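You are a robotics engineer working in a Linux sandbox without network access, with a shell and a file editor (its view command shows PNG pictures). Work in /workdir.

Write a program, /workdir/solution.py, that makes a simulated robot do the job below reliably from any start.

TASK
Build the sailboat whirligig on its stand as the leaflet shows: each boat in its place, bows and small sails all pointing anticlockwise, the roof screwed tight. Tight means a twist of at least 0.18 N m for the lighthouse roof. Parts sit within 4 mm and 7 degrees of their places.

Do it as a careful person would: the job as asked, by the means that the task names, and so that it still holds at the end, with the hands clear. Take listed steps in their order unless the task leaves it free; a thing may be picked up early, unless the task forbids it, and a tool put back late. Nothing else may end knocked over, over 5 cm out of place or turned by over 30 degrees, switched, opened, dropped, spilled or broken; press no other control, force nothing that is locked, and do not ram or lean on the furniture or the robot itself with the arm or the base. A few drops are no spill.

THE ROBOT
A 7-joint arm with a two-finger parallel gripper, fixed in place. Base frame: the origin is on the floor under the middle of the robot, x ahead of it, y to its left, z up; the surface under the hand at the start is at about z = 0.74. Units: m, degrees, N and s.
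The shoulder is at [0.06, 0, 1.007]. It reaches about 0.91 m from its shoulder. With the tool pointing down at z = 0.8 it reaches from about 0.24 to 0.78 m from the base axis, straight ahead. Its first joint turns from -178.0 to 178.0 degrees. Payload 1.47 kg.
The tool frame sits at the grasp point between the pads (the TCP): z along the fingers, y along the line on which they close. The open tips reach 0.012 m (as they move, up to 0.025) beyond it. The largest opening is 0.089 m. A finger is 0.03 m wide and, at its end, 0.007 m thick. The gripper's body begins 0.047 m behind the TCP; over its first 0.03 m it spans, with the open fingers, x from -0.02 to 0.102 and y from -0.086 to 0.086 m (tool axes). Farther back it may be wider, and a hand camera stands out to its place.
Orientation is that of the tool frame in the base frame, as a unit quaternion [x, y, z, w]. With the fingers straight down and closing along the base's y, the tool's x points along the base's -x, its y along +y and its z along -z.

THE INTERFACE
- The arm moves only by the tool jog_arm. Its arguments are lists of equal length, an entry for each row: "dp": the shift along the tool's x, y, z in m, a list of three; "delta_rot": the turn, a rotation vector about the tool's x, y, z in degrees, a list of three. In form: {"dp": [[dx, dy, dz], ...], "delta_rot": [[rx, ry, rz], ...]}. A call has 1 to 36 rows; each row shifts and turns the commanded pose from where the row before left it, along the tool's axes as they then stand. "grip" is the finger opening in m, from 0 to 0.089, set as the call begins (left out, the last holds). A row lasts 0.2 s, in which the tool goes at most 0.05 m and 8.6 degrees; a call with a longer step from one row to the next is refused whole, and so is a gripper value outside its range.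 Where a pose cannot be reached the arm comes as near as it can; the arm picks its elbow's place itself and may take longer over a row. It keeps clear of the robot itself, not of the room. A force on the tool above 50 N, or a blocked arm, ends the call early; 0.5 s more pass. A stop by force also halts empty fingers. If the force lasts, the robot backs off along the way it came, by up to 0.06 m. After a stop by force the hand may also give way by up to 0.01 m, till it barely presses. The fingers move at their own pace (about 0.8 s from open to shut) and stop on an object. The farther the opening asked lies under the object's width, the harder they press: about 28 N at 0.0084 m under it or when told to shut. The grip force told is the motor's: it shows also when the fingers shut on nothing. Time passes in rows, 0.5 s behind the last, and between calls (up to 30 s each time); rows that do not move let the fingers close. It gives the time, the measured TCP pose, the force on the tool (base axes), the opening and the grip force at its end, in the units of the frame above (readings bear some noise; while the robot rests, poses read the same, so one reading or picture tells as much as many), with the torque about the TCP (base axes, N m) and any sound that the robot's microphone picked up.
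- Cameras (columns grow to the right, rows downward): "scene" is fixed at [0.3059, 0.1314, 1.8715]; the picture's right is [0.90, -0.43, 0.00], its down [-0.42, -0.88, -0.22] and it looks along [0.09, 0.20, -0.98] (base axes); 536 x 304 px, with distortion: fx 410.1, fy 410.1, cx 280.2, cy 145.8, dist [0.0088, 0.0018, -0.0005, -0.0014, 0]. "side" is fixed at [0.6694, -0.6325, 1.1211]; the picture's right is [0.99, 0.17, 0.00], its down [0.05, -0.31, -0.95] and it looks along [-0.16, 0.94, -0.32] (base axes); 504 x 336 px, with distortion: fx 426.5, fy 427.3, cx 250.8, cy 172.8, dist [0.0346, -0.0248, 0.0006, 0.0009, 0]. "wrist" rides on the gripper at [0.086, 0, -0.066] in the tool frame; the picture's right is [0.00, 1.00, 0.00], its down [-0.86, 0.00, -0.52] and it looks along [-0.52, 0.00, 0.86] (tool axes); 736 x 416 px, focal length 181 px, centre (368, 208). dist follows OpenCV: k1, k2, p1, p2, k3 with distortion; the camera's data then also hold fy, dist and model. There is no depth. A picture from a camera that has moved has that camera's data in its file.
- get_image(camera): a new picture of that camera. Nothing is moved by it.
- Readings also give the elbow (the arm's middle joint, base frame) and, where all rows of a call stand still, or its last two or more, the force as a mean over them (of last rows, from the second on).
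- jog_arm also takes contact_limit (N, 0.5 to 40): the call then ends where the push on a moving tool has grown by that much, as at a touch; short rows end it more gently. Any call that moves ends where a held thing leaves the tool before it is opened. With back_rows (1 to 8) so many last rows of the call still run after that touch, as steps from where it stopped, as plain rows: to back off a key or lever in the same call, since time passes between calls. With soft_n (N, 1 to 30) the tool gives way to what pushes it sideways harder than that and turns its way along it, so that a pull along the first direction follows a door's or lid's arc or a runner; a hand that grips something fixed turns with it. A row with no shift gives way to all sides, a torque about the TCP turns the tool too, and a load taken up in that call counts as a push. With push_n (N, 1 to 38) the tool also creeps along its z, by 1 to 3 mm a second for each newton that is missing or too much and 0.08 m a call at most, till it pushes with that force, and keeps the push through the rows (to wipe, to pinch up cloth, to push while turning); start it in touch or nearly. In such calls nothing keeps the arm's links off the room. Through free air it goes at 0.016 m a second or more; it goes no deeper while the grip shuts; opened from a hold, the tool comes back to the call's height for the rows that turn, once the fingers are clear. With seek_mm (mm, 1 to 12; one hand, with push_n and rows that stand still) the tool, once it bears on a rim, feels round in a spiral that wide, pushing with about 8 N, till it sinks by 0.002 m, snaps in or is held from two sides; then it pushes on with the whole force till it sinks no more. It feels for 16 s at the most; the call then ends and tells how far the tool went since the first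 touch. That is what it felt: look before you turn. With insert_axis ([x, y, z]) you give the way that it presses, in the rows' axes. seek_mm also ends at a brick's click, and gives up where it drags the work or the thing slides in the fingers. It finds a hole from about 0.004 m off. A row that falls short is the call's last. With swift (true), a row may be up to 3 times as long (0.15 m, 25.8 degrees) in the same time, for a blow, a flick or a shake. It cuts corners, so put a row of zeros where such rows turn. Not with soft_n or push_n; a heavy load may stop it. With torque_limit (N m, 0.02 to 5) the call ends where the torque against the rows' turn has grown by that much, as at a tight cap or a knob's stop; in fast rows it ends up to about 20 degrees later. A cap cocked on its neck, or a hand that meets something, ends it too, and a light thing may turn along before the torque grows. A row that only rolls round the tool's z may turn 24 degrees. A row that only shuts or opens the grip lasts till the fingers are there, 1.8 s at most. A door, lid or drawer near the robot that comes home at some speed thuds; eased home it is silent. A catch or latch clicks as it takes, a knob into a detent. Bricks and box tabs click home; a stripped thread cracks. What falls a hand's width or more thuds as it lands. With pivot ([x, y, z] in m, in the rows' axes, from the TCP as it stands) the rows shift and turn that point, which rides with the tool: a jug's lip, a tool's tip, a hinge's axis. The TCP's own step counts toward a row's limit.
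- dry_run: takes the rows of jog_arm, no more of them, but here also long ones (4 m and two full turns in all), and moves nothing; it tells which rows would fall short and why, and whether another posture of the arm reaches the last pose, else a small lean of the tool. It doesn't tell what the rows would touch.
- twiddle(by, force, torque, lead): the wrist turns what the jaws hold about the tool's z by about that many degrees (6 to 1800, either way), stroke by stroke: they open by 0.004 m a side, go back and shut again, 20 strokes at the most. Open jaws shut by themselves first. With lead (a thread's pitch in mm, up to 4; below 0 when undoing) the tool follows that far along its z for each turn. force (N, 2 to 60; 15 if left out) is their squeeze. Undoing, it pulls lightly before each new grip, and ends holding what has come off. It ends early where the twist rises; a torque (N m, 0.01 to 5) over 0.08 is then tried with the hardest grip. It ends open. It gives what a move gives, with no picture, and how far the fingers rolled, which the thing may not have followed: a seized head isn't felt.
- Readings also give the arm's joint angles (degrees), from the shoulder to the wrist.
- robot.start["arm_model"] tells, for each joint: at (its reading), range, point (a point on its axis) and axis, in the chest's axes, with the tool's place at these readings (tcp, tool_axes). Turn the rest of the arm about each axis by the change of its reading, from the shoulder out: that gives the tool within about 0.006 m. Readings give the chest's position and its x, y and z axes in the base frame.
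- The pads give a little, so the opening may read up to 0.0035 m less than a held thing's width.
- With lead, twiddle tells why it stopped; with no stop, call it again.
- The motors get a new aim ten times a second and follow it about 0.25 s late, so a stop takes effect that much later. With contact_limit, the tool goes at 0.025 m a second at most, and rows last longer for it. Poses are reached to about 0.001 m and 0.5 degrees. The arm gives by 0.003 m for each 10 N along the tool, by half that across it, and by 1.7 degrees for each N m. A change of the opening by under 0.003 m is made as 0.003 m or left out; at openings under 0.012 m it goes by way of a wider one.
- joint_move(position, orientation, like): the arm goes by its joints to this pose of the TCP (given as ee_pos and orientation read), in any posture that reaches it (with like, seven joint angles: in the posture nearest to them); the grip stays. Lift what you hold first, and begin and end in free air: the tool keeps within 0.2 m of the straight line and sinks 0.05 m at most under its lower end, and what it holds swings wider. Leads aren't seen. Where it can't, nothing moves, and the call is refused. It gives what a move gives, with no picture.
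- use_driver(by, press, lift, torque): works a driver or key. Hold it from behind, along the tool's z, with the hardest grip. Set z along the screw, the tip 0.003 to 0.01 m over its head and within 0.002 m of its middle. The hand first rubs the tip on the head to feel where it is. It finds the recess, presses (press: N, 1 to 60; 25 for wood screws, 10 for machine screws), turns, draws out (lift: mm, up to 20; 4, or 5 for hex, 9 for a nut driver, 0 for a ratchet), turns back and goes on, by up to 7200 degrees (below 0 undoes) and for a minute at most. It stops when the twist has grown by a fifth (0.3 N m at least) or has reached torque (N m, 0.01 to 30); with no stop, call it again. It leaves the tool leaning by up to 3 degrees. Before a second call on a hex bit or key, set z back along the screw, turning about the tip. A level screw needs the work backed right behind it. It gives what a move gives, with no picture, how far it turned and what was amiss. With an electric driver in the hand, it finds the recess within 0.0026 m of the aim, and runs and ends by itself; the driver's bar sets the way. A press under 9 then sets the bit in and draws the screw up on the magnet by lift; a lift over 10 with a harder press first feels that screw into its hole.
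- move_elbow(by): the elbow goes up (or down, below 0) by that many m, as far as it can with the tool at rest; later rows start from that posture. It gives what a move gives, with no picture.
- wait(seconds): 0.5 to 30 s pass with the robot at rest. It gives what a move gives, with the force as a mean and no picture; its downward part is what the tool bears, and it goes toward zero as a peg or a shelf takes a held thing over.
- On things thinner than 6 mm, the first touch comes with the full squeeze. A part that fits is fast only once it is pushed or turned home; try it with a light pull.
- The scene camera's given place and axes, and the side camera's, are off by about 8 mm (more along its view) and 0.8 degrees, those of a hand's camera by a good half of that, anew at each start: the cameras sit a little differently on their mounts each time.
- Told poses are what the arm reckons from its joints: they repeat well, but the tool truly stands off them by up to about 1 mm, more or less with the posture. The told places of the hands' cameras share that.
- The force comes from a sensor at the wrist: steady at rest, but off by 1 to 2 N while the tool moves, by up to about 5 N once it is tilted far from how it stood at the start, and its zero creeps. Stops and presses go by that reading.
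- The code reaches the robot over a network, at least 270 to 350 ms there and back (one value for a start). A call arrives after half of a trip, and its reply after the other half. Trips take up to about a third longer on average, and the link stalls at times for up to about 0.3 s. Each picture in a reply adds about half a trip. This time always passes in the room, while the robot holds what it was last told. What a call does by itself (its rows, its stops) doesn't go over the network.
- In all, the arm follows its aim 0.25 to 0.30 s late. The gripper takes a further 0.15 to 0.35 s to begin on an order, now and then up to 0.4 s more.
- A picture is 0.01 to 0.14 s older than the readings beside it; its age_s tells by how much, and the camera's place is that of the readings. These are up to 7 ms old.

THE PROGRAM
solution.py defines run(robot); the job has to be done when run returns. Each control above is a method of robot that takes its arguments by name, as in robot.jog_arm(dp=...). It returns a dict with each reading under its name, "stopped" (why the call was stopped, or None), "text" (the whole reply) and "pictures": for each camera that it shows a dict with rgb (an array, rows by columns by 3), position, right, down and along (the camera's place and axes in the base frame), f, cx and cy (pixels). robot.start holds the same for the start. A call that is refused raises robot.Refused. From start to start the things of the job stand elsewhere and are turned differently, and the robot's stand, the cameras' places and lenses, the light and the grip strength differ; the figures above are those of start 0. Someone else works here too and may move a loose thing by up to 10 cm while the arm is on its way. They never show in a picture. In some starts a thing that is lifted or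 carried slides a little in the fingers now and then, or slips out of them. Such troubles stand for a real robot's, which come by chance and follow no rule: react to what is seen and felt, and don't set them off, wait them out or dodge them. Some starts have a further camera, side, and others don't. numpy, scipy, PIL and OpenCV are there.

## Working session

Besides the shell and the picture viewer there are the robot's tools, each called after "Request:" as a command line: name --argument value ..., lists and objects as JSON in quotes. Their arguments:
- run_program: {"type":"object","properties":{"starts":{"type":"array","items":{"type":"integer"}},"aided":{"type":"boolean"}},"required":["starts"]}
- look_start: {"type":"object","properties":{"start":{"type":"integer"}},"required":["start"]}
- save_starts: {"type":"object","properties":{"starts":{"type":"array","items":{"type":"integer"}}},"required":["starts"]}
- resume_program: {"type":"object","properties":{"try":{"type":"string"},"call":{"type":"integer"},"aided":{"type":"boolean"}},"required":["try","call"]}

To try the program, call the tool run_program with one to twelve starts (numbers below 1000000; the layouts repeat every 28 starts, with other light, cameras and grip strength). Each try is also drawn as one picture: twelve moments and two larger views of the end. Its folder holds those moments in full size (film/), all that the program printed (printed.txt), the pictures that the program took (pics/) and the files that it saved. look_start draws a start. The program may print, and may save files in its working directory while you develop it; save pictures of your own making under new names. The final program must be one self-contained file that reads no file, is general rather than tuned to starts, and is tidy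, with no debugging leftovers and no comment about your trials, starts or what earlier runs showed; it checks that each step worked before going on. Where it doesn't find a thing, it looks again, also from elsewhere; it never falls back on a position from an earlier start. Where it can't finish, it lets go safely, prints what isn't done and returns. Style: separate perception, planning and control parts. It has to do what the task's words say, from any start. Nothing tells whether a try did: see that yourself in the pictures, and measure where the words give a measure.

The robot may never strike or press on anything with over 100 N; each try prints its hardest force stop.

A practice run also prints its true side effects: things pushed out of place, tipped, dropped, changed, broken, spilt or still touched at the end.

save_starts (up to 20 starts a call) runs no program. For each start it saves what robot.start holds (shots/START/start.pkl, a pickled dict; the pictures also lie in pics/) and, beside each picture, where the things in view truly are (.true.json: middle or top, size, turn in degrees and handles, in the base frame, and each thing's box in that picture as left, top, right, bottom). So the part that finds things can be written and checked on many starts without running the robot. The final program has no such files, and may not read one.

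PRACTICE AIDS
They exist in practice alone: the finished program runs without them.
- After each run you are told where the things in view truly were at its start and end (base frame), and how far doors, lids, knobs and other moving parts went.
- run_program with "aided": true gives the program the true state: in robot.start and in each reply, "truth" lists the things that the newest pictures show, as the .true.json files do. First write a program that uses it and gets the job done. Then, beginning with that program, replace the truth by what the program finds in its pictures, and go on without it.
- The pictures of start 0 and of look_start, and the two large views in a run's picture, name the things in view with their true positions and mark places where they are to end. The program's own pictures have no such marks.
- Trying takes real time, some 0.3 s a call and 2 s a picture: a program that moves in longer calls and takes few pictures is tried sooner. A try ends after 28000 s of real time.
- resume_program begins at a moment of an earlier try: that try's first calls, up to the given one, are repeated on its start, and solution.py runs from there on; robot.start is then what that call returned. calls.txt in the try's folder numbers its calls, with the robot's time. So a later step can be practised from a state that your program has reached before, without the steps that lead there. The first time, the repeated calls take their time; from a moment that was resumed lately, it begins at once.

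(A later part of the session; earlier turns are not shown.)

```bash
cd /workdir && cat src/30_find.py
```

```text
def colour_match(body, views, others=()):
    """How much more of its colour the views show within a body's outline than round it."""
    sums, others = np.zeros(4), [other for other in others if other is not body]
    for view in views:
        free, likeness = view.free_of(others), view.likeness(body.kind.colour)
        inside, near, wide = (view.silhouette(body.shape, body.pose_in(view), grow) & free for grow in (0, 2, 5))
        sums += likeness[inside].sum(), inside.sum(), likeness[wide & ~near].sum(), (wide & ~near).sum()
    return sums[0] / max(sums[1], 30) - 0.6 * sums[2] / max(sums[3], 30)


def evidence(body, views, others=()):
    """How well edges and colour bear a body out: about 0.7 where it is, 0.3 where it isn't."""
    return (support(body, views, others) + colour_match(body, views, others)) / 2


def nearest_views(views, body, count=3):
    """The views that show most of a body's edges from closest by."""
    def merit(view):
        return len(view.edges_of(body)[0]) / np.linalg.norm(view.pose[:3, 3] - body.middle) ** 2
    return sorted(views, key=merit, reverse=True)[:count]


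class Map:
    """A square of the table seen from above, pieced together from several views."""

    def __init__(self, views, others, centre, half_side, cell=3 * MM):
        steps = np.arange(-half_side, half_side, cell)
        self.places = np.stack(np.meshgrid(centre[0] + steps, centre[1] + steps), -1)
        self.cell, self.views = cell, []
        for view in views:
            weight = view.free_of(others) * view.steepness ** 5 / (view.pose[2, 3] - TABLE_Z) ** 2
            self.views.append((view, np.float32(weight[..., None])))

    def blend(self, height, layers_of):
        """Lays image layers onto the plane at a height; the last layer tells what was seen at all."""
        plane = shift(*self.places[0, 0], TABLE_Z + height) @ np.diag([self.cell, self.cell, 1, 1])
        total = 0.0
        for view, weight in self.views:
            lens = np.array([[view.focal, 0, view.centre[0]], [0, view.focal, view.centre[1]], [0, 0, 1]])
            homography = lens @ (inverse(view.pose) @ plane)[:3, [0, 1, 3]]
            total = total + cv2.warpPerspective(np.dstack([layers_of(view) * weight, weight]), homography,
                                                self.places.shape[:2], flags=cv2.WARP_INVERSE_MAP + cv2.INTER_LINEAR)
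        return total / (total[..., -1:] + 1e-3)

    def colours(self, height, *names):
        return self.blend(height, lambda view: np.dstack([view.likeness(name) for name in names]))

    def within(self, points):
        """Which cells lie within the convex outline of some points."""
        cells = ((points[:, :2] - self.places[0, 0]) / self.cell).round().astype(np.int32)
        return cv2.fillConvexPoly(np.zeros(self.places.shape[:2], np.uint8), cv2.convexHull(cells), 1)

    def stamp(self, solids, pose, half_side):
        """Which cells of a square round the origin the solids cover, seen from above."""
        half = int(half_side / self.cell)
        covered = np.zeros((2 * half + 1,) * 2, np.uint8)
        for corners in solids:
            cells = half + apply(pose, corners)[:, :2] / self.cell
            cv2.fillConvexPoly(covered, cv2.convexHull((8 * cells).round().astype(np.int32)), 1, shift=3)
        return covered

    def matches(self, colour, height, template, yaws, count):
        """The best poses for a template, which gives for a yaw the cells within and round a thing."""
        own, table, _ = cv2.split(self.colours(height, colour, "table"))
        best, best_yaw = np.full(own.shape, -1.0), np.zeros(own.shape)
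        for yaw in yaws:
            score = sum(cv2.filter2D(layer, -1, np.float32(cells / cells.sum()), borderType=cv2.BORDER_CONSTANT)
                        for layer, cells in zip((own, 0.7 * (table - own)), template(yaw)))
            best_yaw[score > best], best = yaw, np.maximum(score, best)
        for _ in range(count):
            index = np.unravel_index(best.argmax(), best.shape)
            if best[index] > 0.75:
                yield best[index], upright(*self.places[index], TABLE_Z, best_yaw[index])
            best[np.linalg.norm(self.places - self.places[index], axis=2) < 0.02] = -1

    def likely_poses(self, kind):
        """Where a thing may stand upright."""
        centred = shift(*-kind.shape.middle[:2])
        base = max(kind.shape.corners, key=lambda corners: np.ptp(corners[:, :2], axis=0).prod())

        def template(yaw):
            inside = self.stamp(kind.shape.corners, turn("z", yaw) @ centred, kind.shape.extent + 0.02)
            away = cv2.distanceTransform(1 - inside, cv2.DIST_L2, 3) * self.cell
            return inside, (away > 3.5 * MM) & (away < 13 * MM)

        yaws = np.arange(0, max(kind.symmetry, 1), np.clip(0.6 / kind.shape.extent, 4, 15))
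        height = base[:, 2].max() * (0.3 if kind.colour == "black" else 0.7)   # black tops shine
        for score, place in self.matches(kind.colour, height, template, yaws, 4):
            for yaw in (0, 180) if kind.symmetry == 360 else (0,):
                yield score, place @ turn("z", yaw) @ centred

    def patches(self, kind, allowed, count=4):
        """The middles of the largest patches of a kind's colour, at whatever height they show best."""
        heights = np.array([0.005, 0.025, 0.055, 0.09])
        blur = min(kind.shape.extent / 2, 0.018) / self.cell
        layers = np.array([cv2.GaussianBlur(self.colours(height, kind.colour)[..., 0] * allowed, (0, 0), blur)
                           for height in heights])
        for _ in range(count):
            level, *index = np.unravel_index(layers.argmax(), layers.shape)
            place = self.places[tuple(index)]
            if layers.max() > 0.12:
                yield np.r_[place, TABLE_Z + heights[level]]
            layers[:, np.linalg.norm(self.places - place, axis=2) < 0.06] = 0

    def leaflet_poses(self):
        """Where the leaflet may stand: a strip of print with the table before and beside it."""
        def strip(yaw, x0, x1, y0, y1):
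            return self.stamp([np.array(list(product((x0, x1), (y0, y1), [0]))) * MM], turn("z", yaw), 0.27)

        def template(yaw):
            sides = strip(yaw, -30, 30, 225, 255) + strip(yaw, -30, 30, -255, -225)
            return strip(yaw, -8, 60, -215, 215), strip(yaw, -32, -14, -215, 215) + 3 * sides

        return self.matches("print", 0.0, template, np.arange(-90, 120, 3), 5)


def table_grey(views):
    """The colour that the views show most often before the robot: that of the table."""
    layers = Map(views, [], (0.5, 0.05), 0.45, 6 * MM).blend(0, lambda view: view.image)
    colours = np.log(layers[layers[..., 3] > 0.9, :3] + 1)
    grey = np.median(colours, axis=0)
    for _ in range(10):
        weights = np.exp(-0.5 * (((colours - grey).mean(1) / 0.2) ** 2 + ((colours - grey).std(1) / 0.03) ** 2))
        grey = weights @ colours / weights.sum()
    return np.exp(grey).astype(np.float32)


def best_fit(body, starts, views, others=(), play=ON_TABLE, reaches=(4, 3, 2, 1.5)):
    """Fits a body from several starting poses and leaves it at the best; gives its support."""
    best = -1.0, body.pose
    for start in starts:
        body.pose = start
        fit([body], views, others, play, reaches)
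        best = max(best, (support(body, views, others), body.pose), key=itemgetter(0))
    body.pose = best[1]
    return best[0]


def ring_round(pose, distance):
    return [shift(*(turn("z", angle) @ shift(distance))[:3, 3]) @ pose for angle in range(0, 360, 60)]


def search(kind, views, others, centre, half_side):
    """Looks for a thing on the table round a point; gives the best match, or None."""
    area = Map(views, others, centre, half_side, np.clip(kind.shape.extent / 30, 3 * MM, 6 * MM))
    best = 0.0, None
    for score, pose in area.leaflet_poses() if kind is LEAFLET else area.likely_poses(kind):
        body = Body(kind, pose)
        close = nearest_views(views, body)
        edges = best_fit(body, [pose], close, others, reaches=(6, 4, 3, 2, 1.5))
        if edges < 0.55 and kind.symmetry == 0:
            edges = best_fit(body, [body.pose] + ring_round(pose, 9 * MM), close, others)
        merit = score + 2 * edges + colour_match(body, close, others)
        if merit > max(best[0], 2.3):
            best = merit, body
    return best[1]


def outline_poses(kind, point, views, others, starts, may_tip):
    """Moves poses near a point until the part keeps within the patches of its colour; the best first."""
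    random = np.random.default_rng(0)
    skin = 0.92 * (random.choice(kind.shape.skin, 60) - kind.shape.middle)
    fields = [(view, view.colour_distance(kind.colour, others)) for view in views]

    def score(rotations, middles):
        points = np.einsum("nij,kj->nki", rotations.as_matrix(), skin) + middles[:, None]
        lift = np.maximum(TABLE_Z + MM - points[..., 2].min(1), 0)[:, None] * UP
        outside = np.mean([view.sample(view.project(points + lift[:, None]), field) for view, field in fields], (0, 2))
        return outside + 8 * (middles + lift)[:, 2], middles + lift

    rotations = Rotation.from_matrix([start[:3, :3] for start in starts])
    costs, middles = score(rotations, np.tile(point, (len(starts), 1)))
    for spread in np.geomspace(1, 0.05, 200):
        steps = random.normal(0, spread, (len(costs), 6)) * (random.random((len(costs), 6)) < 0.5)
        turned = Rotation.from_rotvec(0.3 * steps[:, :3] * (may_tip, may_tip, 1)) * rotations
        trial, moved = score(turned, middles + 0.02 * steps[:, 3:])
        better = trial < costs
        costs[better], middles[better], rotations[better] = trial[better], moved[better], turned[better]
    poses = []
    for index in np.argsort(costs):
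        pose = make_pose(rotations[index].as_matrix(), middles[index]) @ shift(*-kind.shape.middle)
        if all(has_moved(nearest_twin(kind, pose, other), other, 5 * MM, 10) for other in poses):
            poses.append(pose)
            yield pose


def lying_part(kind, point, views, others):
    """The part in the pose, however tumbled, that best explains what is seen near a point."""
    def refined(pose):
        body = Body(kind, pose)
        fit([body], views, others, TUMBLED, (8, 6, 4, 3, 2, 1.5))
        body.pose = min(twins(kind, body.pose, 1), key=lambda twin: abs(twin[2, 1]))
        sunk = max(TABLE_Z - 2 * MM - kind.shape.bottom(body.pose), 0)
        return evidence(body, views, others) + 0.02 * body.pose[2, 2] - 20 * sunk, body

    sides = [turn("x", angle) for angle in (0, 180, 90, -90)] + [turn("y", angle) for angle in (90, -90)]
    groups = [[turn("z", yaw) @ side for yaw in range(0, 360, 12)] for side in sides]
    starts = list(islice(outline_poses(kind, point, views, others, sum(groups, []), True), 12))
    for group in groups:
        starts += islice(outline_poses(kind, point, views, others, group, False), 3)
    merit, body = max(map(refined, starts), key=itemgetter(0))

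    steps = [shift(*step) for step in 6 * MM * np.vstack([np.eye(3), -np.eye(3)])]
    turns = sides + [turn("y", angle) for angle in (15, -15, 180)]
    changes = steps + [about(kind.shape.middle, change) for change in turns]
    changes += [about(kind.shape.middle, turn("z", 180)) @ shift(x * MM) for x in range(-9, 10, 3)]
    before = -1.0
    while merit > before + 0.02:
        before = merit
        merit, body = max((merit, body), *(refined(body.pose @ change) for change in changes), key=itemgetter(0))
    if tilt_of(body.pose) < 4 and body.pose[2, 3] < TABLE_Z + 4 * MM:
        best_fit(body, [upright(*body.pose[:2, 3], TABLE_Z, heading(body.pose))], views, others)
    return body


class Scene:
    """What is known to be where."""

    WORKSPACE = (0.45, 0.05), 0.8
    HOME = 3.5 * MM     # a part that is seen no higher above its seat has gone home
    SEARCH_ORDER = [STAND, TEAL_ARM, *HULLS, RACK, WHITE_ARM, LEAFLET, BRASS_DISC, GALLERY, WHITE_TOWER,
                    ROOF, LANTERN, BLACK_TOWER]

    def __init__(self):
        self.bodies = []
        self.held_as_seen = None
        self.table = np.zeros((0, 2), np.float32)
        self.clutter = np.zeros((0, 3))

    def the(self, kind):
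        return next((body for body in self.bodies if body.kind is kind), None)

    def at(self, joint):
        return next((body for body in self.bodies if body.joint is joint), None)

    def riders(self, base):
        """All that a thing bears."""
        borne = [body for body in self.bodies if body.joint and body.joint.base is base.kind]
        return borne + [rider for body in borne for rider in self.riders(body)]

    def foundation(self, body):
        """The thing on the table that bears a body, or else the body itself."""
        return self.foundation(self.the(body.joint.base)) if body.joint else body

    def spare_sails(self):
        return [body for body in self.bodies if body.kind is SAIL and body.joint not in SAIL_JOINTS]

    @property
    def held(self):
        return next((body for body in self.bodies if body.held), None)

    def without(self, *bodies):
        return [body for body in self.bodies if body not in bodies]

    def seat(self, joint):
        return self.the(joint.base).pose @ joint.offset

    def seats(self, joint):
        """All poses in which a part sits rightly at a joint; the rack takes a sail either way round."""
        seat = self.seat(joint)
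        return [seat, seat @ turn("z", 180)] if joint.base is RACK else twins(joint.kind, seat)

    def missing(self):
        lacking = [kind for kind in self.SEARCH_ORDER if not self.the(kind)]
        return lacking + [SAIL] * (len(HULLS) - sum(body.kind is SAIL for body in self.bodies))

    def take_stock(self, views):
        """Looks for everything that isn't known yet."""
        for kind in self.missing():
            body = self.seated_part(kind, views) if kind is SAIL else search(kind, views, self.bodies, *self.WORKSPACE)
            if body:
                self.bodies.append(body)

    def seated_part(self, kind, views):
        """A part of a kind that is seen at a joint which isn't known to be taken, or None."""
        for joint in RACK_JOINTS + LEAFLET_JOINTS:
            base = self.the(joint.base)
            if joint.kind is kind and base and not self.at(joint) and (base.joint or not base.kind.grips):
                seats = self.seats(joint)[:2 if joint.base is RACK else 1]
                probes = [Body(kind, seat) for seat in seats]
                close = nearest_views(views, probes[0], 4)
                for probe in probes:
                    fit([probe], close, self.bodies, ON_SEAT)
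                merits = [evidence(probe, close, self.bodies) for probe in probes]
                if max(merits) > 0.42:
                    return Body(kind, seats[np.argmax(merits)], joint=joint)
        return None

    def calibrate(self, close, wide):
        """Finds how the camera sits, from close views all round the stand; tells whether they agree."""
        camera, stand, places = close[0].camera, self.the(STAND), []
        for view in close:
            best_fit(stand, [stand.pose] + ring_round(stand.pose, 9 * MM), [view], self.bodies, reaches=(6, 4, 3, 2, 1.5))
            places.append(stand.pose[:3, 3])
        stand.pose = upright(*np.mean(places, axis=0))
        camera.error[3:] += np.mean([(stand.pose[:3, 3] - place) @ view.pose[:3, :3]
                                     for view, place in zip(close, places)], axis=0)
        camera.correction = twist(camera.error)
        fit([stand], close, self.bodies, calibrate=True)
        for body in self.without(stand, *self.spare_sails()):
            self.sight(body, nearest_views(close + wide, body, 4))
        self.bodies = self.without(*self.spare_sails())
        self.take_stock(close + wide)
        near = [body for body in self.without(*self.spare_sails())
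                if gap(body.pose, stand.pose) < 0.4 and body.kind not in (LEAFLET, RACK)]
        fit(near, close, self.bodies, reaches=(3, 2, 1.5, 1.5), calibrate=True)
        return min(support(stand, [view], self.bodies) for view in close) > 0.5

    def map_table(self, views):
        """Finds the table's outline, and what lies on it that is no part of the kit."""
        area = Map(views, self.bodies, *self.WORKSPACE, 5 * MM)
        grey, printed, seen = cv2.split(area.colours(0.0, "table", "print"))
        known = sum(area.within(apply(body.pose, np.vstack(body.shape.corners))) for body in self.bodies)
        bare = cv2.morphologyEx(np.uint8((grey > 0.6) & (printed < 0.5)), cv2.MORPH_OPEN, np.ones((5, 5)))
        labels = cv2.connectedComponents(bare)[1]
        top = labels == np.bincount(labels[labels > 0]).argmax()
        self.table = cv2.convexHull(area.places[top].astype(np.float32))[:, 0]
        odd = (grey < 0.5) & (seen > 0.9) & (cv2.dilate(known, np.ones((9, 9))) == 0)
        odd = cv2.morphologyEx(np.uint8(odd), cv2.MORPH_OPEN, np.ones((5, 5)))[::2, ::2] > 0
        self.clutter = np.array([(x, y, TABLE_Z + z) for x, y in area.places[::2, ::2][odd]
                                 if self.inland((x, y)) > 0.03 for z in (0.02, 0.05, 0.08)]).reshape(-1, 3)

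    def inland(self, point):
        """How far a point lies within the table's edge."""
        return cv2.pointPolygonTest(self.table, (float(point[0]), float(point[1])), True)

    def sight(self, body, views):
        """Finds a thing again near where it was, with all that it bears; tells whether it did."""
        if body.joint:
            self.sight(self.foundation(body), views)
            pose = self.sight_closely(body, views)
            body.pose = body.pose if pose is None else pose
            return pose is not None
        if self.riders(body) or body.kind is STAND:
            return self.sight_together([body] + self.riders(body), views)
        others = self.without(body)
        again = Body(body.kind, body.pose)
        fit([again], views, others, reaches=(6, 4, 3, 2, 1.5))
        found = [again, search(body.kind, views, others, body.middle, 0.13 + body.shape.extent)]
        merit, best = max(((evidence(match, views, others) + 0.03 * (match is again), match)
                           for match in found if match), key=itemgetter(0))
        if merit > 0.45:
            body.pose = nearest_twin(best.kind, best.pose, body.pose)
        return merit > 0.45

    def sight_together(self, parts, views):
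        """Finds things again that move as one with the first of them."""
        shape, before, others = Shape(), parts[0].pose, self.without(*parts)
        for part in parts:
            shape.join(part.shape, inverse(before) @ part.pose)
        whole = Body(Kind("group", shape, parts[0].kind.colour), before)
        turns = any(part.kind.symmetry for part in parts)

        def starts():
            yield [before]
            yield ([whole.pose] + ring_round(before, 5 * MM) + ring_round(before, 11 * MM)
                   + [before @ turn("z", yaw) for yaw in (-4, 4, -8, 8, -12, 12) if turns])
            moved = search(parts[0].kind, views, others, parts[0].middle, 0.13 + parts[0].shape.extent)
            place = nearest_twin(moved.kind, moved.pose, before) if moved else before
            yield [whole.pose] + [place @ turn("z", yaw) for yaw in range(-42, 45, 6) if turns or yaw == 0]

        for poses, enough in zip(starts(), (0.75, 0.6, 0.45)):
            if best_fit(whole, poses, views, others, (0, 0, 5 * turns, 8, 8, 0)) > enough:
                for part in parts:
                    part.pose = whole.pose @ inverse(before) @ part.pose
                return True
        return False

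    def sight_closely(self, body, views):
        """Where exactly one part of a group is, or None. The group itself is left rigid."""
        probe = Body(body.kind, body.pose)
        starts = [body.pose @ turn("z", yaw) for yaw in (0, -2, 2)] + ring_round(body.pose, 2.5 * MM)
        play = ON_SEAT if body.kind.symmetry else (0, 0, 0) + ON_SEAT[3:]
        merit = best_fit(probe, starts[:None if body.kind.symmetry else 1], views, self.without(body), play, (3, 2, 1.5, 1.5))
        return probe.pose if merit > 0.45 else None

    def sight_seat(self, joint, views):
        """Where exactly a part is to sit, or None if what bears it isn't seen."""
        base = self.the(joint.base)
        self.sight(self.foundation(base), views)
        pose = self.sight_closely(base, views)
        return None if pose is None else pose @ joint.offset

    def sight_mounted(self, body, views):
        """How far above its seat a mounted part is seen to be, or None if it isn't seen there."""
        probe, others = Body(body.kind, body.pose), self.without(body)
        for rises in ((0, -5, 5, 10, 15), np.arange(20, body.joint.depth / MM + 10, 5)):
            best_fit(probe, [shift(z=rise * MM) @ body.pose for rise in rises], views, others, (1, 1, 2, 0.4, 0.4, 3))
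            if evidence(probe, views, others) > 0.4:
                return probe.pose[2, 3] - body.pose[2, 3]
        return None

    def seize(self, body, view, hold):
        """Notes that the jaws have shut on a part, which centres it and squares it between them."""
        pose = inverse(view.tool) @ body.pose
        pinched = apply(hold, (0, 0, 0))
        meant = turn("y", rotation_between(inverse(pose), hold)[1]) @ inverse(hold)
        body.pose = shift(*(apply(pose, pinched) - apply(meant, pinched)) * (1, 0, 1)) @ meant
        body.held, body.joint = True, None
        merit, self.held_as_seen = self.pose_in_hand([body.pose], view, IN_HAND)
        return merit > 0.4

    def pose_in_hand(self, starts, view, play):
        """The support and the pose of the held part, from the best of several starting poses."""
        probe = Body(self.held.kind, starts[0], held=True)
        return best_fit(probe, starts, [view], self.without(self.held), play, (3, 2, 1.5, 1.5)), probe.pose

    def sight_held(self, view):
        """Finds the held part's place between the pads closely; tells whether it is seen there.

        One view tells little about depth. So only the change since the jaws shut is trusted, and it
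        is put down to a slide toward the tips unless another motion explains the picture far better.
        """
        body, before = self.held, self.held_as_seen
        merit, pose = self.pose_in_hand([before], view, SLIDING)
        if merit < 0.75 or has_moved(before, pose, 1.5 * MM, 2):
            starts = [shift(z=z * MM) @ about((0, 0, 0.015), turn("y", angle)) @ before
                      for z, angle in product((0, 4, 8, 12, -5), (0, -10, 10))]
            slid = self.pose_in_hand(starts, view, SLIDING)
            pushed = self.pose_in_hand([shift(x * MM) @ start for x in (0, -4, 4) for start in starts], view, IN_HAND)
            merit, pose = max((merit + 0.18, pose), (slid[0] + 0.12, slid[1]), pushed, key=itemgetter(0))
        if has_moved(before, pose, 1.5 * MM, 2):
            body.pose, self.held_as_seen = pose @ inverse(before) @ body.pose, pose
        fit([body], [view], self.bodies, (0, 0, 0, 3, 1, 0), reaches=(3, 2, 1.5))
        return support(Body(body.kind, pose, held=True), [view], self.without(body)) > 0.4

    def forget(self, body):
        self.bodies = self.without(body, *self.riders(body))

    def review(self, views):
        """Checks on all that is known, and forgets the parts that aren't where they were."""
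        for body in sorted(self.without(self.the(LEAFLET)), key=lambda body: body.joint is not None):
            close = nearest_views(views, body, 4)
            if not body.joint:
                if not self.sight(body, close) and body.kind.grips:
                    self.forget(body)
            elif body.joint not in ROD_JOINTS and body in self.bodies:
                height = self.sight_mounted(body, close)
                if height is None:
                    self.forget(body)
                elif height > self.HOME:
                    body.checked = False

    def leads(self, kind, views):
        """Points near which a missing part may be, the likeliest first."""
        for body in filter(None, (self.seated_part(kind, views), search(kind, views, self.bodies, *self.WORKSPACE))):
            yield body.middle
        area = Map(views, self.bodies, *self.WORKSPACE, 5 * MM)
        yield from area.patches(kind, area.within(self.table))

    def make_out(self, kind, point, views):
        """Finds out from close views how a part near a point sits or lies; gives it, or None."""
        self.sight(self.the(STAND), views)
        found = filter(None, (self.seated_part(kind, views), lying_part(kind, point, views, self.bodies)))
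        merit, body = max(((evidence(body, views, self.bodies) + 0.1 * bool(body.joint), body) for body in found),
                          key=itemgetter(0))
        if merit < 0.5:
            return None
        self.bodies.append(body)
        return body


def twins(kind, pose, step=15):
    """The poses in which a thing looks the same."""
    return [pose @ turn("z", yaw) for yaw in range(0, 360, kind.symmetry or step)]


def lookalikes(body):
    """The poses in which a body looks the same and has the same side up."""
    return twins(body.kind, body.pose) if abs(body.pose[2, 2]) > 0.999 else [body.pose]


def nearest_twin(kind, pose, model):
    relative = pose[:3, :3].T @ model[:3, :3]
    yaw = np.degrees(np.arctan2(relative[1, 0] - relative[0, 1], relative[0, 0] + relative[1, 1]))
    return pose @ turn("z", kind.symmetry * round(yaw / kind.symmetry) if kind.symmetry else yaw)
```

```bash
cd /workdir && cat src/40_kin.py src/45_plan.py
```

```text
# ======================================================================================
# Planning
# ======================================================================================

class Kinematics:
    """The arm's joints, from the model that the robot gives at the start."""

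    LOW = np.array([-170, -40, -60, 40, -110, -90, -162])
    HIGH = np.array([170, 110, 60, 172, 110, 170, 162])
    EASE = np.array([1, 1, 0.15, 1, 1, 1, 1])

    def __init__(self, start):
        model = start["arm_model"]
        chest = make_pose(np.array(start["chest axes"]).T, start["chest position"])
        self.zero = np.array(model["at"])
        self.points = apply(chest, model["point"])
        self.axes = unit(np.array(model["axis"]) @ chest[:3, :3].T)
        tool_axes = Rotation.from_matrix(np.array(model["tool_axes"]).T).as_matrix()
        self.tool = chest @ make_pose(tool_axes, model["tcp"])

    def forward(self, angles):
        """The tool's pose, and a point and the direction of each joint's axis."""
        turns = Rotation.from_rotvec(self.axes * np.radians(angles - self.zero)[:, None]).as_matrix()
        moved, points, axes = np.eye(4), [], []
        for point, axis, rotation in zip(self.points, self.axes, turns):
            points.append(apply(moved, point))
            axes.append(moved[:3, :3] @ axis)
            moved = moved @ make_pose(rotation, point - rotation @ point)
        return moved @ self.tool, np.array(points), np.array(axes)

    def solve(self, pose):
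        """Joint angles with the elbow up that reach the pose well within the limits, or None."""
        direction = bearing(pose[:3, 3])
        angles = np.array([direction, 20, 0, 100, 0, 50, wrap(direction - untilted_heading(pose))])
        last = np.inf
        for count in range(40):
            tool, points, axes = self.forward(angles)
            miss = np.r_[pose[:3, 3] - tool[:3, 3],
                         0.25 * Rotation.from_matrix(pose[:3, :3] @ tool[:3, :3].T).as_rotvec()]
            size = np.linalg.norm(miss)
            if size < 0.5 * MM:
                return angles
            if count > 6 and size > 0.93 * last:
                break
            last = size
            rates = np.vstack([np.cross(axes, tool[:3, 3] - points).T, 0.25 * axes.T]) * self.EASE
            step = self.EASE * np.degrees(rates.T @ np.linalg.solve(rates @ rates.T + 1e-4 * np.eye(6), miss))
            angles = np.clip(angles + step * min(1, 25 / np.abs(step).max()), self.LOW, self.HIGH)
        return None


def lean_of(tool):
    """The rotation vector (radians, base axes) that takes a plumb tool to this one's slant."""
    axis = np.cross(-UP, tool[:3, 2])
    return unit(axis) * np.arctan2(np.linalg.norm(axis), -tool[2, 2])


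def untilted_heading(tool):
    return heading(twist(np.r_[-lean_of(tool), 0, 0, 0]) @ tool)


def wrist_turn(tool):
    return wrap(untilted_heading(tool) - bearing(tool[:3, 3]))


def arc(start, end):
    """Poses from start to end that swing round the shoulder and never wind the wrist up."""
    def numbers(tool):
        direction = bearing(tool[:3, 3])
        return np.r_[direction, radius(tool[:3, 3]), tool[2, 3], wrist_turn(tool), lean_of(turn("z", -direction) @ tool)]

    first, change = numbers(start), numbers(end) - numbers(start)
    length = np.linalg.norm([np.radians(change[0]) * 0.6, change[1], change[2]])
    count = int(max(length / 0.04, (abs(change[3]) + np.degrees(np.linalg.norm(change[4:]))) / 12)) + 1
    return [polar(*row[:3]) @ twist(np.r_[row[4:], 0, 0, 0]) @ turn("z", row[3]) @ FINGERS_DOWN
            for row in first + np.linspace(0, 1, count + 1)[1:, None] * change]


def box_distance(boxes, pose, points, far=0.04):
    """The distance from boxes (given in the frame pose) to the nearest of the points, far at most."""
    local = apply(inverse(pose), points)
    local = local[((local > boxes[:, 0].min(0) - far) & (local < boxes[:, 1].max(0) + far)).all(1)]
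    outside = np.maximum(np.maximum(boxes[:, None, 0] - local, local - boxes[:, None, 1]), 0)
    return np.sqrt(np.einsum("ijk,ijk->ij", outside, outside).min(initial=far ** 2))


def lowest_point(boxes, pose):
    return pose[2, 3] + (boxes * pose[2, :3]).min(1).sum(1).min()


def hand_on(frame, width, tilt):
    """The tool's pose for a grip, leaning by tilt; the tips' low corner then takes the grip's place."""
    half_finger, angle = 15 * MM, np.radians(tilt)
    ahead = 0.85 * half_finger * np.cos(angle) * np.clip(tilt / 30, -1, 1)
    return (frame @ shift(ahead, 0, half_finger * abs(np.sin(angle))) @ turn("y", -tilt)
            @ FINGERS_DOWN @ shift(z=-fingertip(width)))


def grip_frame(grip, pose):
    """For a part at a pose: a frame in it with y along the grip, z upward and its origin where the tips go."""
    up = pose[2, :3]
    ahead = unit(np.cross(grip.axis, up))
    room = apply(pose, grip.point)[2] - TABLE_Z - 0.7 * MM - (grip.width / 2 + 14 * MM) * abs(up @ grip.axis)
    axes = np.column_stack([ahead, grip.axis, np.cross(ahead, grip.axis)])
    return make_pose(axes, grip.point) @ shift(z=-min(grip.depth, room))


def lean_cost(degrees):
    return abs(degrees) / 30 + (degrees / 35) ** 2


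def release_pose(kind, hold, width):
    """How a held part is let go over the origin: as near to upright as the hand allows, or a sail flat."""
    axis = unit(np.cross(UP, hold[:3, 2]) + 1e-6 * hold[:3, 1])
    for lean in np.radians((0, 90) if kind is SAIL else range(0, 180, 5)):
        pose = twist(np.r_[lean * axis, 0, 0, 0])
        pose = shift(*-apply(pose, kind.shape.middle)[:2], -kind.shape.bottom(pose)) @ pose
        fall = max(0.7 * MM - lowest_point(hand_boxes(width + 10 * MM), pose @ hold), 0)
        if tilt_of(pose @ hold) > 124 and fall < 0.02:
            break
    return shift(z=fall) @ pose


@dataclass
class Grasp:
    """How a part is taken up: by which grip, the tool's pose, and the opening on the way in."""
    cost: float = np.inf
    grip: Grip = None
    tool: np.ndarray = None
    opening: float = 0.0


def cheaper(first, second):
    return second if second.cost < first.cost else first


class Planner:
    """Chooses grasps, places and routes that the arm can reach and that touch nothing."""

    HOVER = 0.06
    WIDEST = 0.088
    TILTS = (0, 10, -10, 20, -20, 28, -28, 35, -35, 42, 48, 55)

    def __init__(self, kinematics, scene):
        self.kinematics, self.scene = kinematics, scene

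    def obstacles(self, *ignored):
        standing = [body for body in self.scene.without(*ignored) if not body.held]
        return np.vstack([self.scene.clutter] + [apply(body.pose, body.shape.skin) for body in standing])

    def clearance(self, tool, opening, points, held=None):
        """The room round the hand, the forearm and what is held; -1 if the pose can't be had."""
        boxes = hand_boxes(opening)
        room = box_distance(boxes, tool, points)
        if held:
            room = min(room, held.shape.distance(tool @ held.pose, points))
        if room < MM or lowest_point(boxes, tool) < TABLE_Z + 0.5 * MM:
            return -1.0
        angles = self.kinematics.solve(tool)
        if angles is None:
            return -1.0
        joints = self.kinematics.forward(angles)[1]
        links = np.vstack([np.linspace(joints[3], joints[4], 12), np.linspace(joints[4], joints[6], 4)])
        high = points[points[:, 2] > links[:, 2].min() - 0.1]
        return min(room, np.linalg.norm(high[:, None] - links, axis=2).min(initial=1.0) - 0.055)

    def access(self, tool, opening, points, rises):
        """What it costs to bring the hand straight down to a pose; infinite if it can't be done."""
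        room = np.inf
        for rise in rises:
            room = min(room, self.clearance(shift(z=rise) @ tool, opening, points))
            if room < 1.5 * MM:
                return np.inf
        return max(0.0, 8 - room / MM) / 2 + abs(wrist_turn(tool)) / 150

    def cheapest(self, tools, cost_of):
        """The tool pose of least cost, trying those first that turn the wrist least."""
        best = np.inf, None
        for tool in sorted(tools, key=lambda tool: abs(wrist_turn(tool))):
            if abs(wrist_turn(tool)) / 150 >= best[0]:
                break
            best = min(best, (cost_of(tool), tool), key=itemgetter(0))
        return best

    def holds(self, body, grips):
        """The ways to hold a part as it lies, cheapest first: cost, grip and the tool in the part's frame."""
        found = []
        for grip, tilt in product(grips, self.TILTS):
            if abs(body.pose[2, :3] @ grip.axis) < 0.4:
                for yaw in (0, 180) if len(lookalikes(body)) < 3 else (0,):
                    hold = hand_on(grip_frame(grip, body.pose) @ turn("z", yaw), grip.width, tilt)
                    if box_distance(hand_boxes(grip.width + 10 * MM), hold, body.shape.skin) > 1.5 * MM:
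                        cost = grip.cost + lean_cost(tilt) + lean_cost(180 - tilt_of(hold)) + 0.3 * (tilt < 0)
                        found.append((cost, grip, hold))
        return sorted(found, key=itemgetter(0))

    def grasp(self, body, grip, hold):
        """The best way in to a part with a given hold, with the jaws as wide as there is room for."""
        best, points = Grasp(), self.obstacles()
        for spare, least_cost in ((18 * MM, 0), (10 * MM, 1.5), (5 * MM, 2.7)):
            opening = min(grip.width + spare, self.WIDEST)
            if least_cost < best.cost:
                cost, tool = self.cheapest([pose @ hold for pose in lookalikes(body)],
                                           lambda tool: self.access(tool, opening, points, (0, self.HOVER, 0.03)))
                best = cheaper(best, Grasp(cost, grip, tool, opening))
        return best

    def best_grasp(self, body, grips, further_cost=lambda grip, hold: 0.0, slant=180):
        """The best grasp of a part that leans by slant at most, counting what it costs afterwards; or None."""
        best = Grasp()
        for cost, grip, hold in self.holds(body, grips):
            if cost < best.cost:
                cost += further_cost(grip, hold) if 179 - tilt_of(hold) < slant else np.inf
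            if cost < best.cost:
                grasp = self.grasp(body, grip, hold)
                grasp.cost += cost
                best = cheaper(best, grasp)
        return best if best.grip else None

    def placing(self, poses, depth, hold, width, points):
        """The best of the tool poses that bring a held part down to one of the poses."""
        rises = max(depth - 0.04, 0), max(depth + 0.025, self.HOVER)
        return self.cheapest([pose @ hold for pose in poses],
                             lambda tool: self.access(tool, width + 10 * MM, points, rises))

    def way_out(self, body):
        """The shift away from the stand after which a part can be lifted straight up; mostly nil."""
        points, outward = self.obstacles(body), unit((body.middle - self.scene.the(STAND).middle) * (1, 1, 0))
        for step in np.arange(0, 0.2, 0.02)[:, None] * outward:
            poses = [shift(*step + rise * UP) @ body.pose for rise in (0.025, 0.045, self.HOVER)]
            if min(body.shape.distance(pose, points) for pose in poses) > MM:
                return step
        return np.zeros(3)

    def fitting(self, body, joint):
        """The best grasp for lifting a part straight up and fitting it at a joint, or None."""
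        if self.way_out(body).any():
            return None
        points, seats = self.obstacles(body), self.scene.seats(joint)
        return self.best_grasp(body, [grip for grip in body.kind.grips if not grip.makeshift],
                               lambda grip, hold: self.placing(seats, joint.depth, hold, grip.width, points)[0],
                               body.kind.slant)

    def parking(self, body):
        """The best grasp for bringing a part to where it is easier to take up, or None.

        A sail goes to the rack, or else is laid down head toward the robot; other parts end nearer to upright.
        """
        def further_cost(grip, hold):
            tilt = tilt_of(release_pose(body.kind, hold, grip.width))
            better = hold[2, 0] < 0 if body.kind is SAIL else tilt < tilt_of(body.pose) - 50
            return tilt / 5 if better or tilt < 30 else np.inf

        racking = (self.fitting(body, joint) for joint in self.free_slots() if body.kind is SAIL)
        return next(filter(None, racking), None) or self.best_grasp(body, body.kind.grips, further_cost)

    def squaring(self, body):
        """The best grasp for squaring a part on its seat, or None."""
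        return self.best_grasp(body, [grip for grip in body.kind.grips if grip.axis[2] == 0])

    def free_spot(self, width, near):
        """The tool's pose for putting the held part on bare table, in easy reach and clear of the whirligig."""
        body, points, stand = self.scene.held, self.obstacles(), self.scene.the(STAND)
        hold = inverse(body.pose)
        rest = release_pose(body.kind, hold, width)
        spots = [polar(direction, distance, TABLE_Z)
                 for direction, distance in product(range(-70, 110, 5), np.arange(0.36, 0.65, 0.04))]
        for spot in sorted(spots, key=lambda spot: gap(spot, near)):
            poses = [pose for pose in (spot @ turn("z", yaw) @ rest for yaw in range(0, 360, 15))
                     if gap(spot, stand.pose) > 0.21 + body.shape.extent / 2
                     and min(map(self.scene.inland, apply(pose, body.shape.boxes.reshape(-1, 3)))) > 0.04
                     and body.shape.distance(pose, points) > 0.03]
            tool = self.placing(poses, 0.035, hold, width, points)[1] if len(poses) >= 4 else None
            if tool is not None and (body.kind is not SAIL
                                     or self.best_grasp(Body(SAIL, tool @ body.pose), SAIL_GRIPS[:3], slant=SAIL.slant)):
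                return tool
        return None

    def free_slots(self):
        """The joints of the rack that hold no sail, the nearest to the robot first."""
        free = [joint for joint in RACK_JOINTS if not self.scene.at(joint)]
        return sorted(free, key=lambda joint: radius(self.scene.seat(joint)[:3, 3]))

    def free_slot(self, width):
        """A joint of the rack to which the held sail can be brought, or None."""
        hold, points = inverse(self.scene.held.pose), self.obstacles()
        return next((joint for joint in self.free_slots() if 179 - tilt_of(hold) < SAIL.slant
                     and self.placing(self.scene.seats(joint), joint.depth, hold, width, points)[0] < np.inf), None)

    def cross_heading(self):
        """The heading for the teal arm that keeps the pegs in reach and the boats clear of other things."""
        stand = self.scene.the(STAND)
        others = [body for body in self.scene.without(stand) if body.kind not in (BRASS_DISC, TEAL_ARM)]
        skins = [apply(body.pose, body.shape.skin) for body in others]
        boat = np.vstack([np.linspace((0, 0, 0), (140, 0, 0), 15), np.linspace((122, -45, 0), (122, 67, 0), 12)]) * MM

        def cost(yaw):
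            boats = [apply(upright(*stand.pose[:3, 3], yaw + quarter), boat) for quarter in range(0, 360, 90)]
            reach = np.array([radius(points[-5]) for points in boats])
            total = (np.maximum(np.maximum(reach - 0.67, 0.31 - reach), 0) ** 2).sum() / 0.03 ** 2
            for skin in skins:
                away = cdist(np.vstack(boats)[:, :2], skin[:, :2]).min()
                total += max(0, 1 - away / 0.06) * (10 if skin[:, 2].max() > TABLE_Z + 0.06 else 1)
            return total

        return min(bearing(stand.pose[:3, 3]) + np.arange(-45, 45, 5), key=cost)

    def in_the_way(self):
        """The parts that lie where they couldn't be taken up once the cross is on."""
        stand, blocked = self.scene.the(STAND), []
        poses = {body: body.pose for body in self.scene.bodies}
        for yaw in (-4, 4):
            stand.pose = poses[stand] @ turn("z", yaw)
            for joint in ROD_JOINTS + HULL_JOINTS:
                if body := self.scene.the(joint.kind):
                    near = gap(body.pose, stand.pose) < 0.2 + body.shape.extent
                    if near and joint not in ROD_JOINTS[:2] and body not in blocked and not self.fitting(body, joint):
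                        blocked.append(body)
                    body.pose = self.scene.seat(joint)
            for body, pose in poses.items():
                body.pose = pose
        return blocked

    def next_sail(self, joints):
        """The joint and the sail to bring together next: the hardest pair of the easiest pairing."""
        sails, no_way = self.scene.spare_sails(), 100
        grasps = [[self.fitting(sail, joint) for joint in joints] for sail in sails]
        costs = np.array([[grasp.cost if grasp else no_way for grasp in row] for row in grasps])
        row, column = max(zip(*linear_sum_assignment(costs)), key=lambda pair: costs[pair] % no_way)
        return joints[column], sails[row]

    def viewpoint(self, tool, opening, aside, back=0.03):
        """A free pose near the given one, set aside and back so that the camera sees past the fingers."""
        points = self.obstacles()
        for rise, share in product((0.025, 0.055, 0.09, 0.13), (1, 0)):
            poses = [self.within_reach(shift(z=rise) @ tool @ shift(-share * back, side)) for side in (aside, -aside)]
            rooms = [self.clearance(pose, opening, points, self.scene.held) for pose in poses]
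            if max(rooms) > 8 * MM:
                break
        return poses[np.argmax(rooms)]

    def clear_height(self, tool, opening, room):
        """How far above a pose the hand first has so much room round it."""
        boxes, points = hand_boxes(opening), self.obstacles()
        return next((rise for rise in np.arange(0, 0.2, MM)
                     if box_distance(boxes, shift(z=rise) @ tool, points) > room), 0.2)

    def within_reach(self, tool):
        """The pose itself, or the nearest one at that height and bearing that the arm reaches."""
        inward = unit(np.r_[SHOULDER[:2] - tool[:2, 3], 0]) * np.sign(radius(tool[:3, 3]) - 0.45)
        for step in np.arange(0, 0.3, 0.01):
            if self.kinematics.solve(shift(*step * inward) @ tool) is not None:
                return shift(*step * inward) @ tool
        return tool

    def climb(self, tool, height):
        """Poses that lead up to a height, as straight as the arm's reach allows."""
        count = int(np.ceil(max(height - tool[2, 3], 0) / 0.03))
        return [self.within_reach(shift(z=rise) @ tool) for rise in np.linspace(0, height - tool[2, 3], count + 1)[1:]]

    def route(self, start, end, opening):
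        """Poses that lead from start to end: up, round and down, no higher than is needed; or None."""
        points, held = self.obstacles(), self.scene.held

        def room(poses):
            return min((self.clearance(tool, opening, points, held) for tool in poses), default=1.0)

        best, wanted = (-np.inf, None), min(0.025, abs(room([start])) - MM, room([end]) - MM)
        for height in np.arange(max(start[2, 3], end[2, 3]), 1.2, 0.025):
            up, down = [start] + self.climb(start, height), self.climb(end, height)[::-1] + [end]
            over = [self.within_reach(tool) for tool in arc(up[-1], down[0])[:-1]]
            spare = min(room(over[1:-1]) - 0.025, room(up[1:] + over[:1] + over[-1:] + down) - wanted)
            best = max(best, (spare, up[1:] + up[-1:] + over + down[:1] + down), key=itemgetter(0))
            if spare >= 0:
                break
        return best[1] if best[0] > -0.5 and wanted > 0 else None
```

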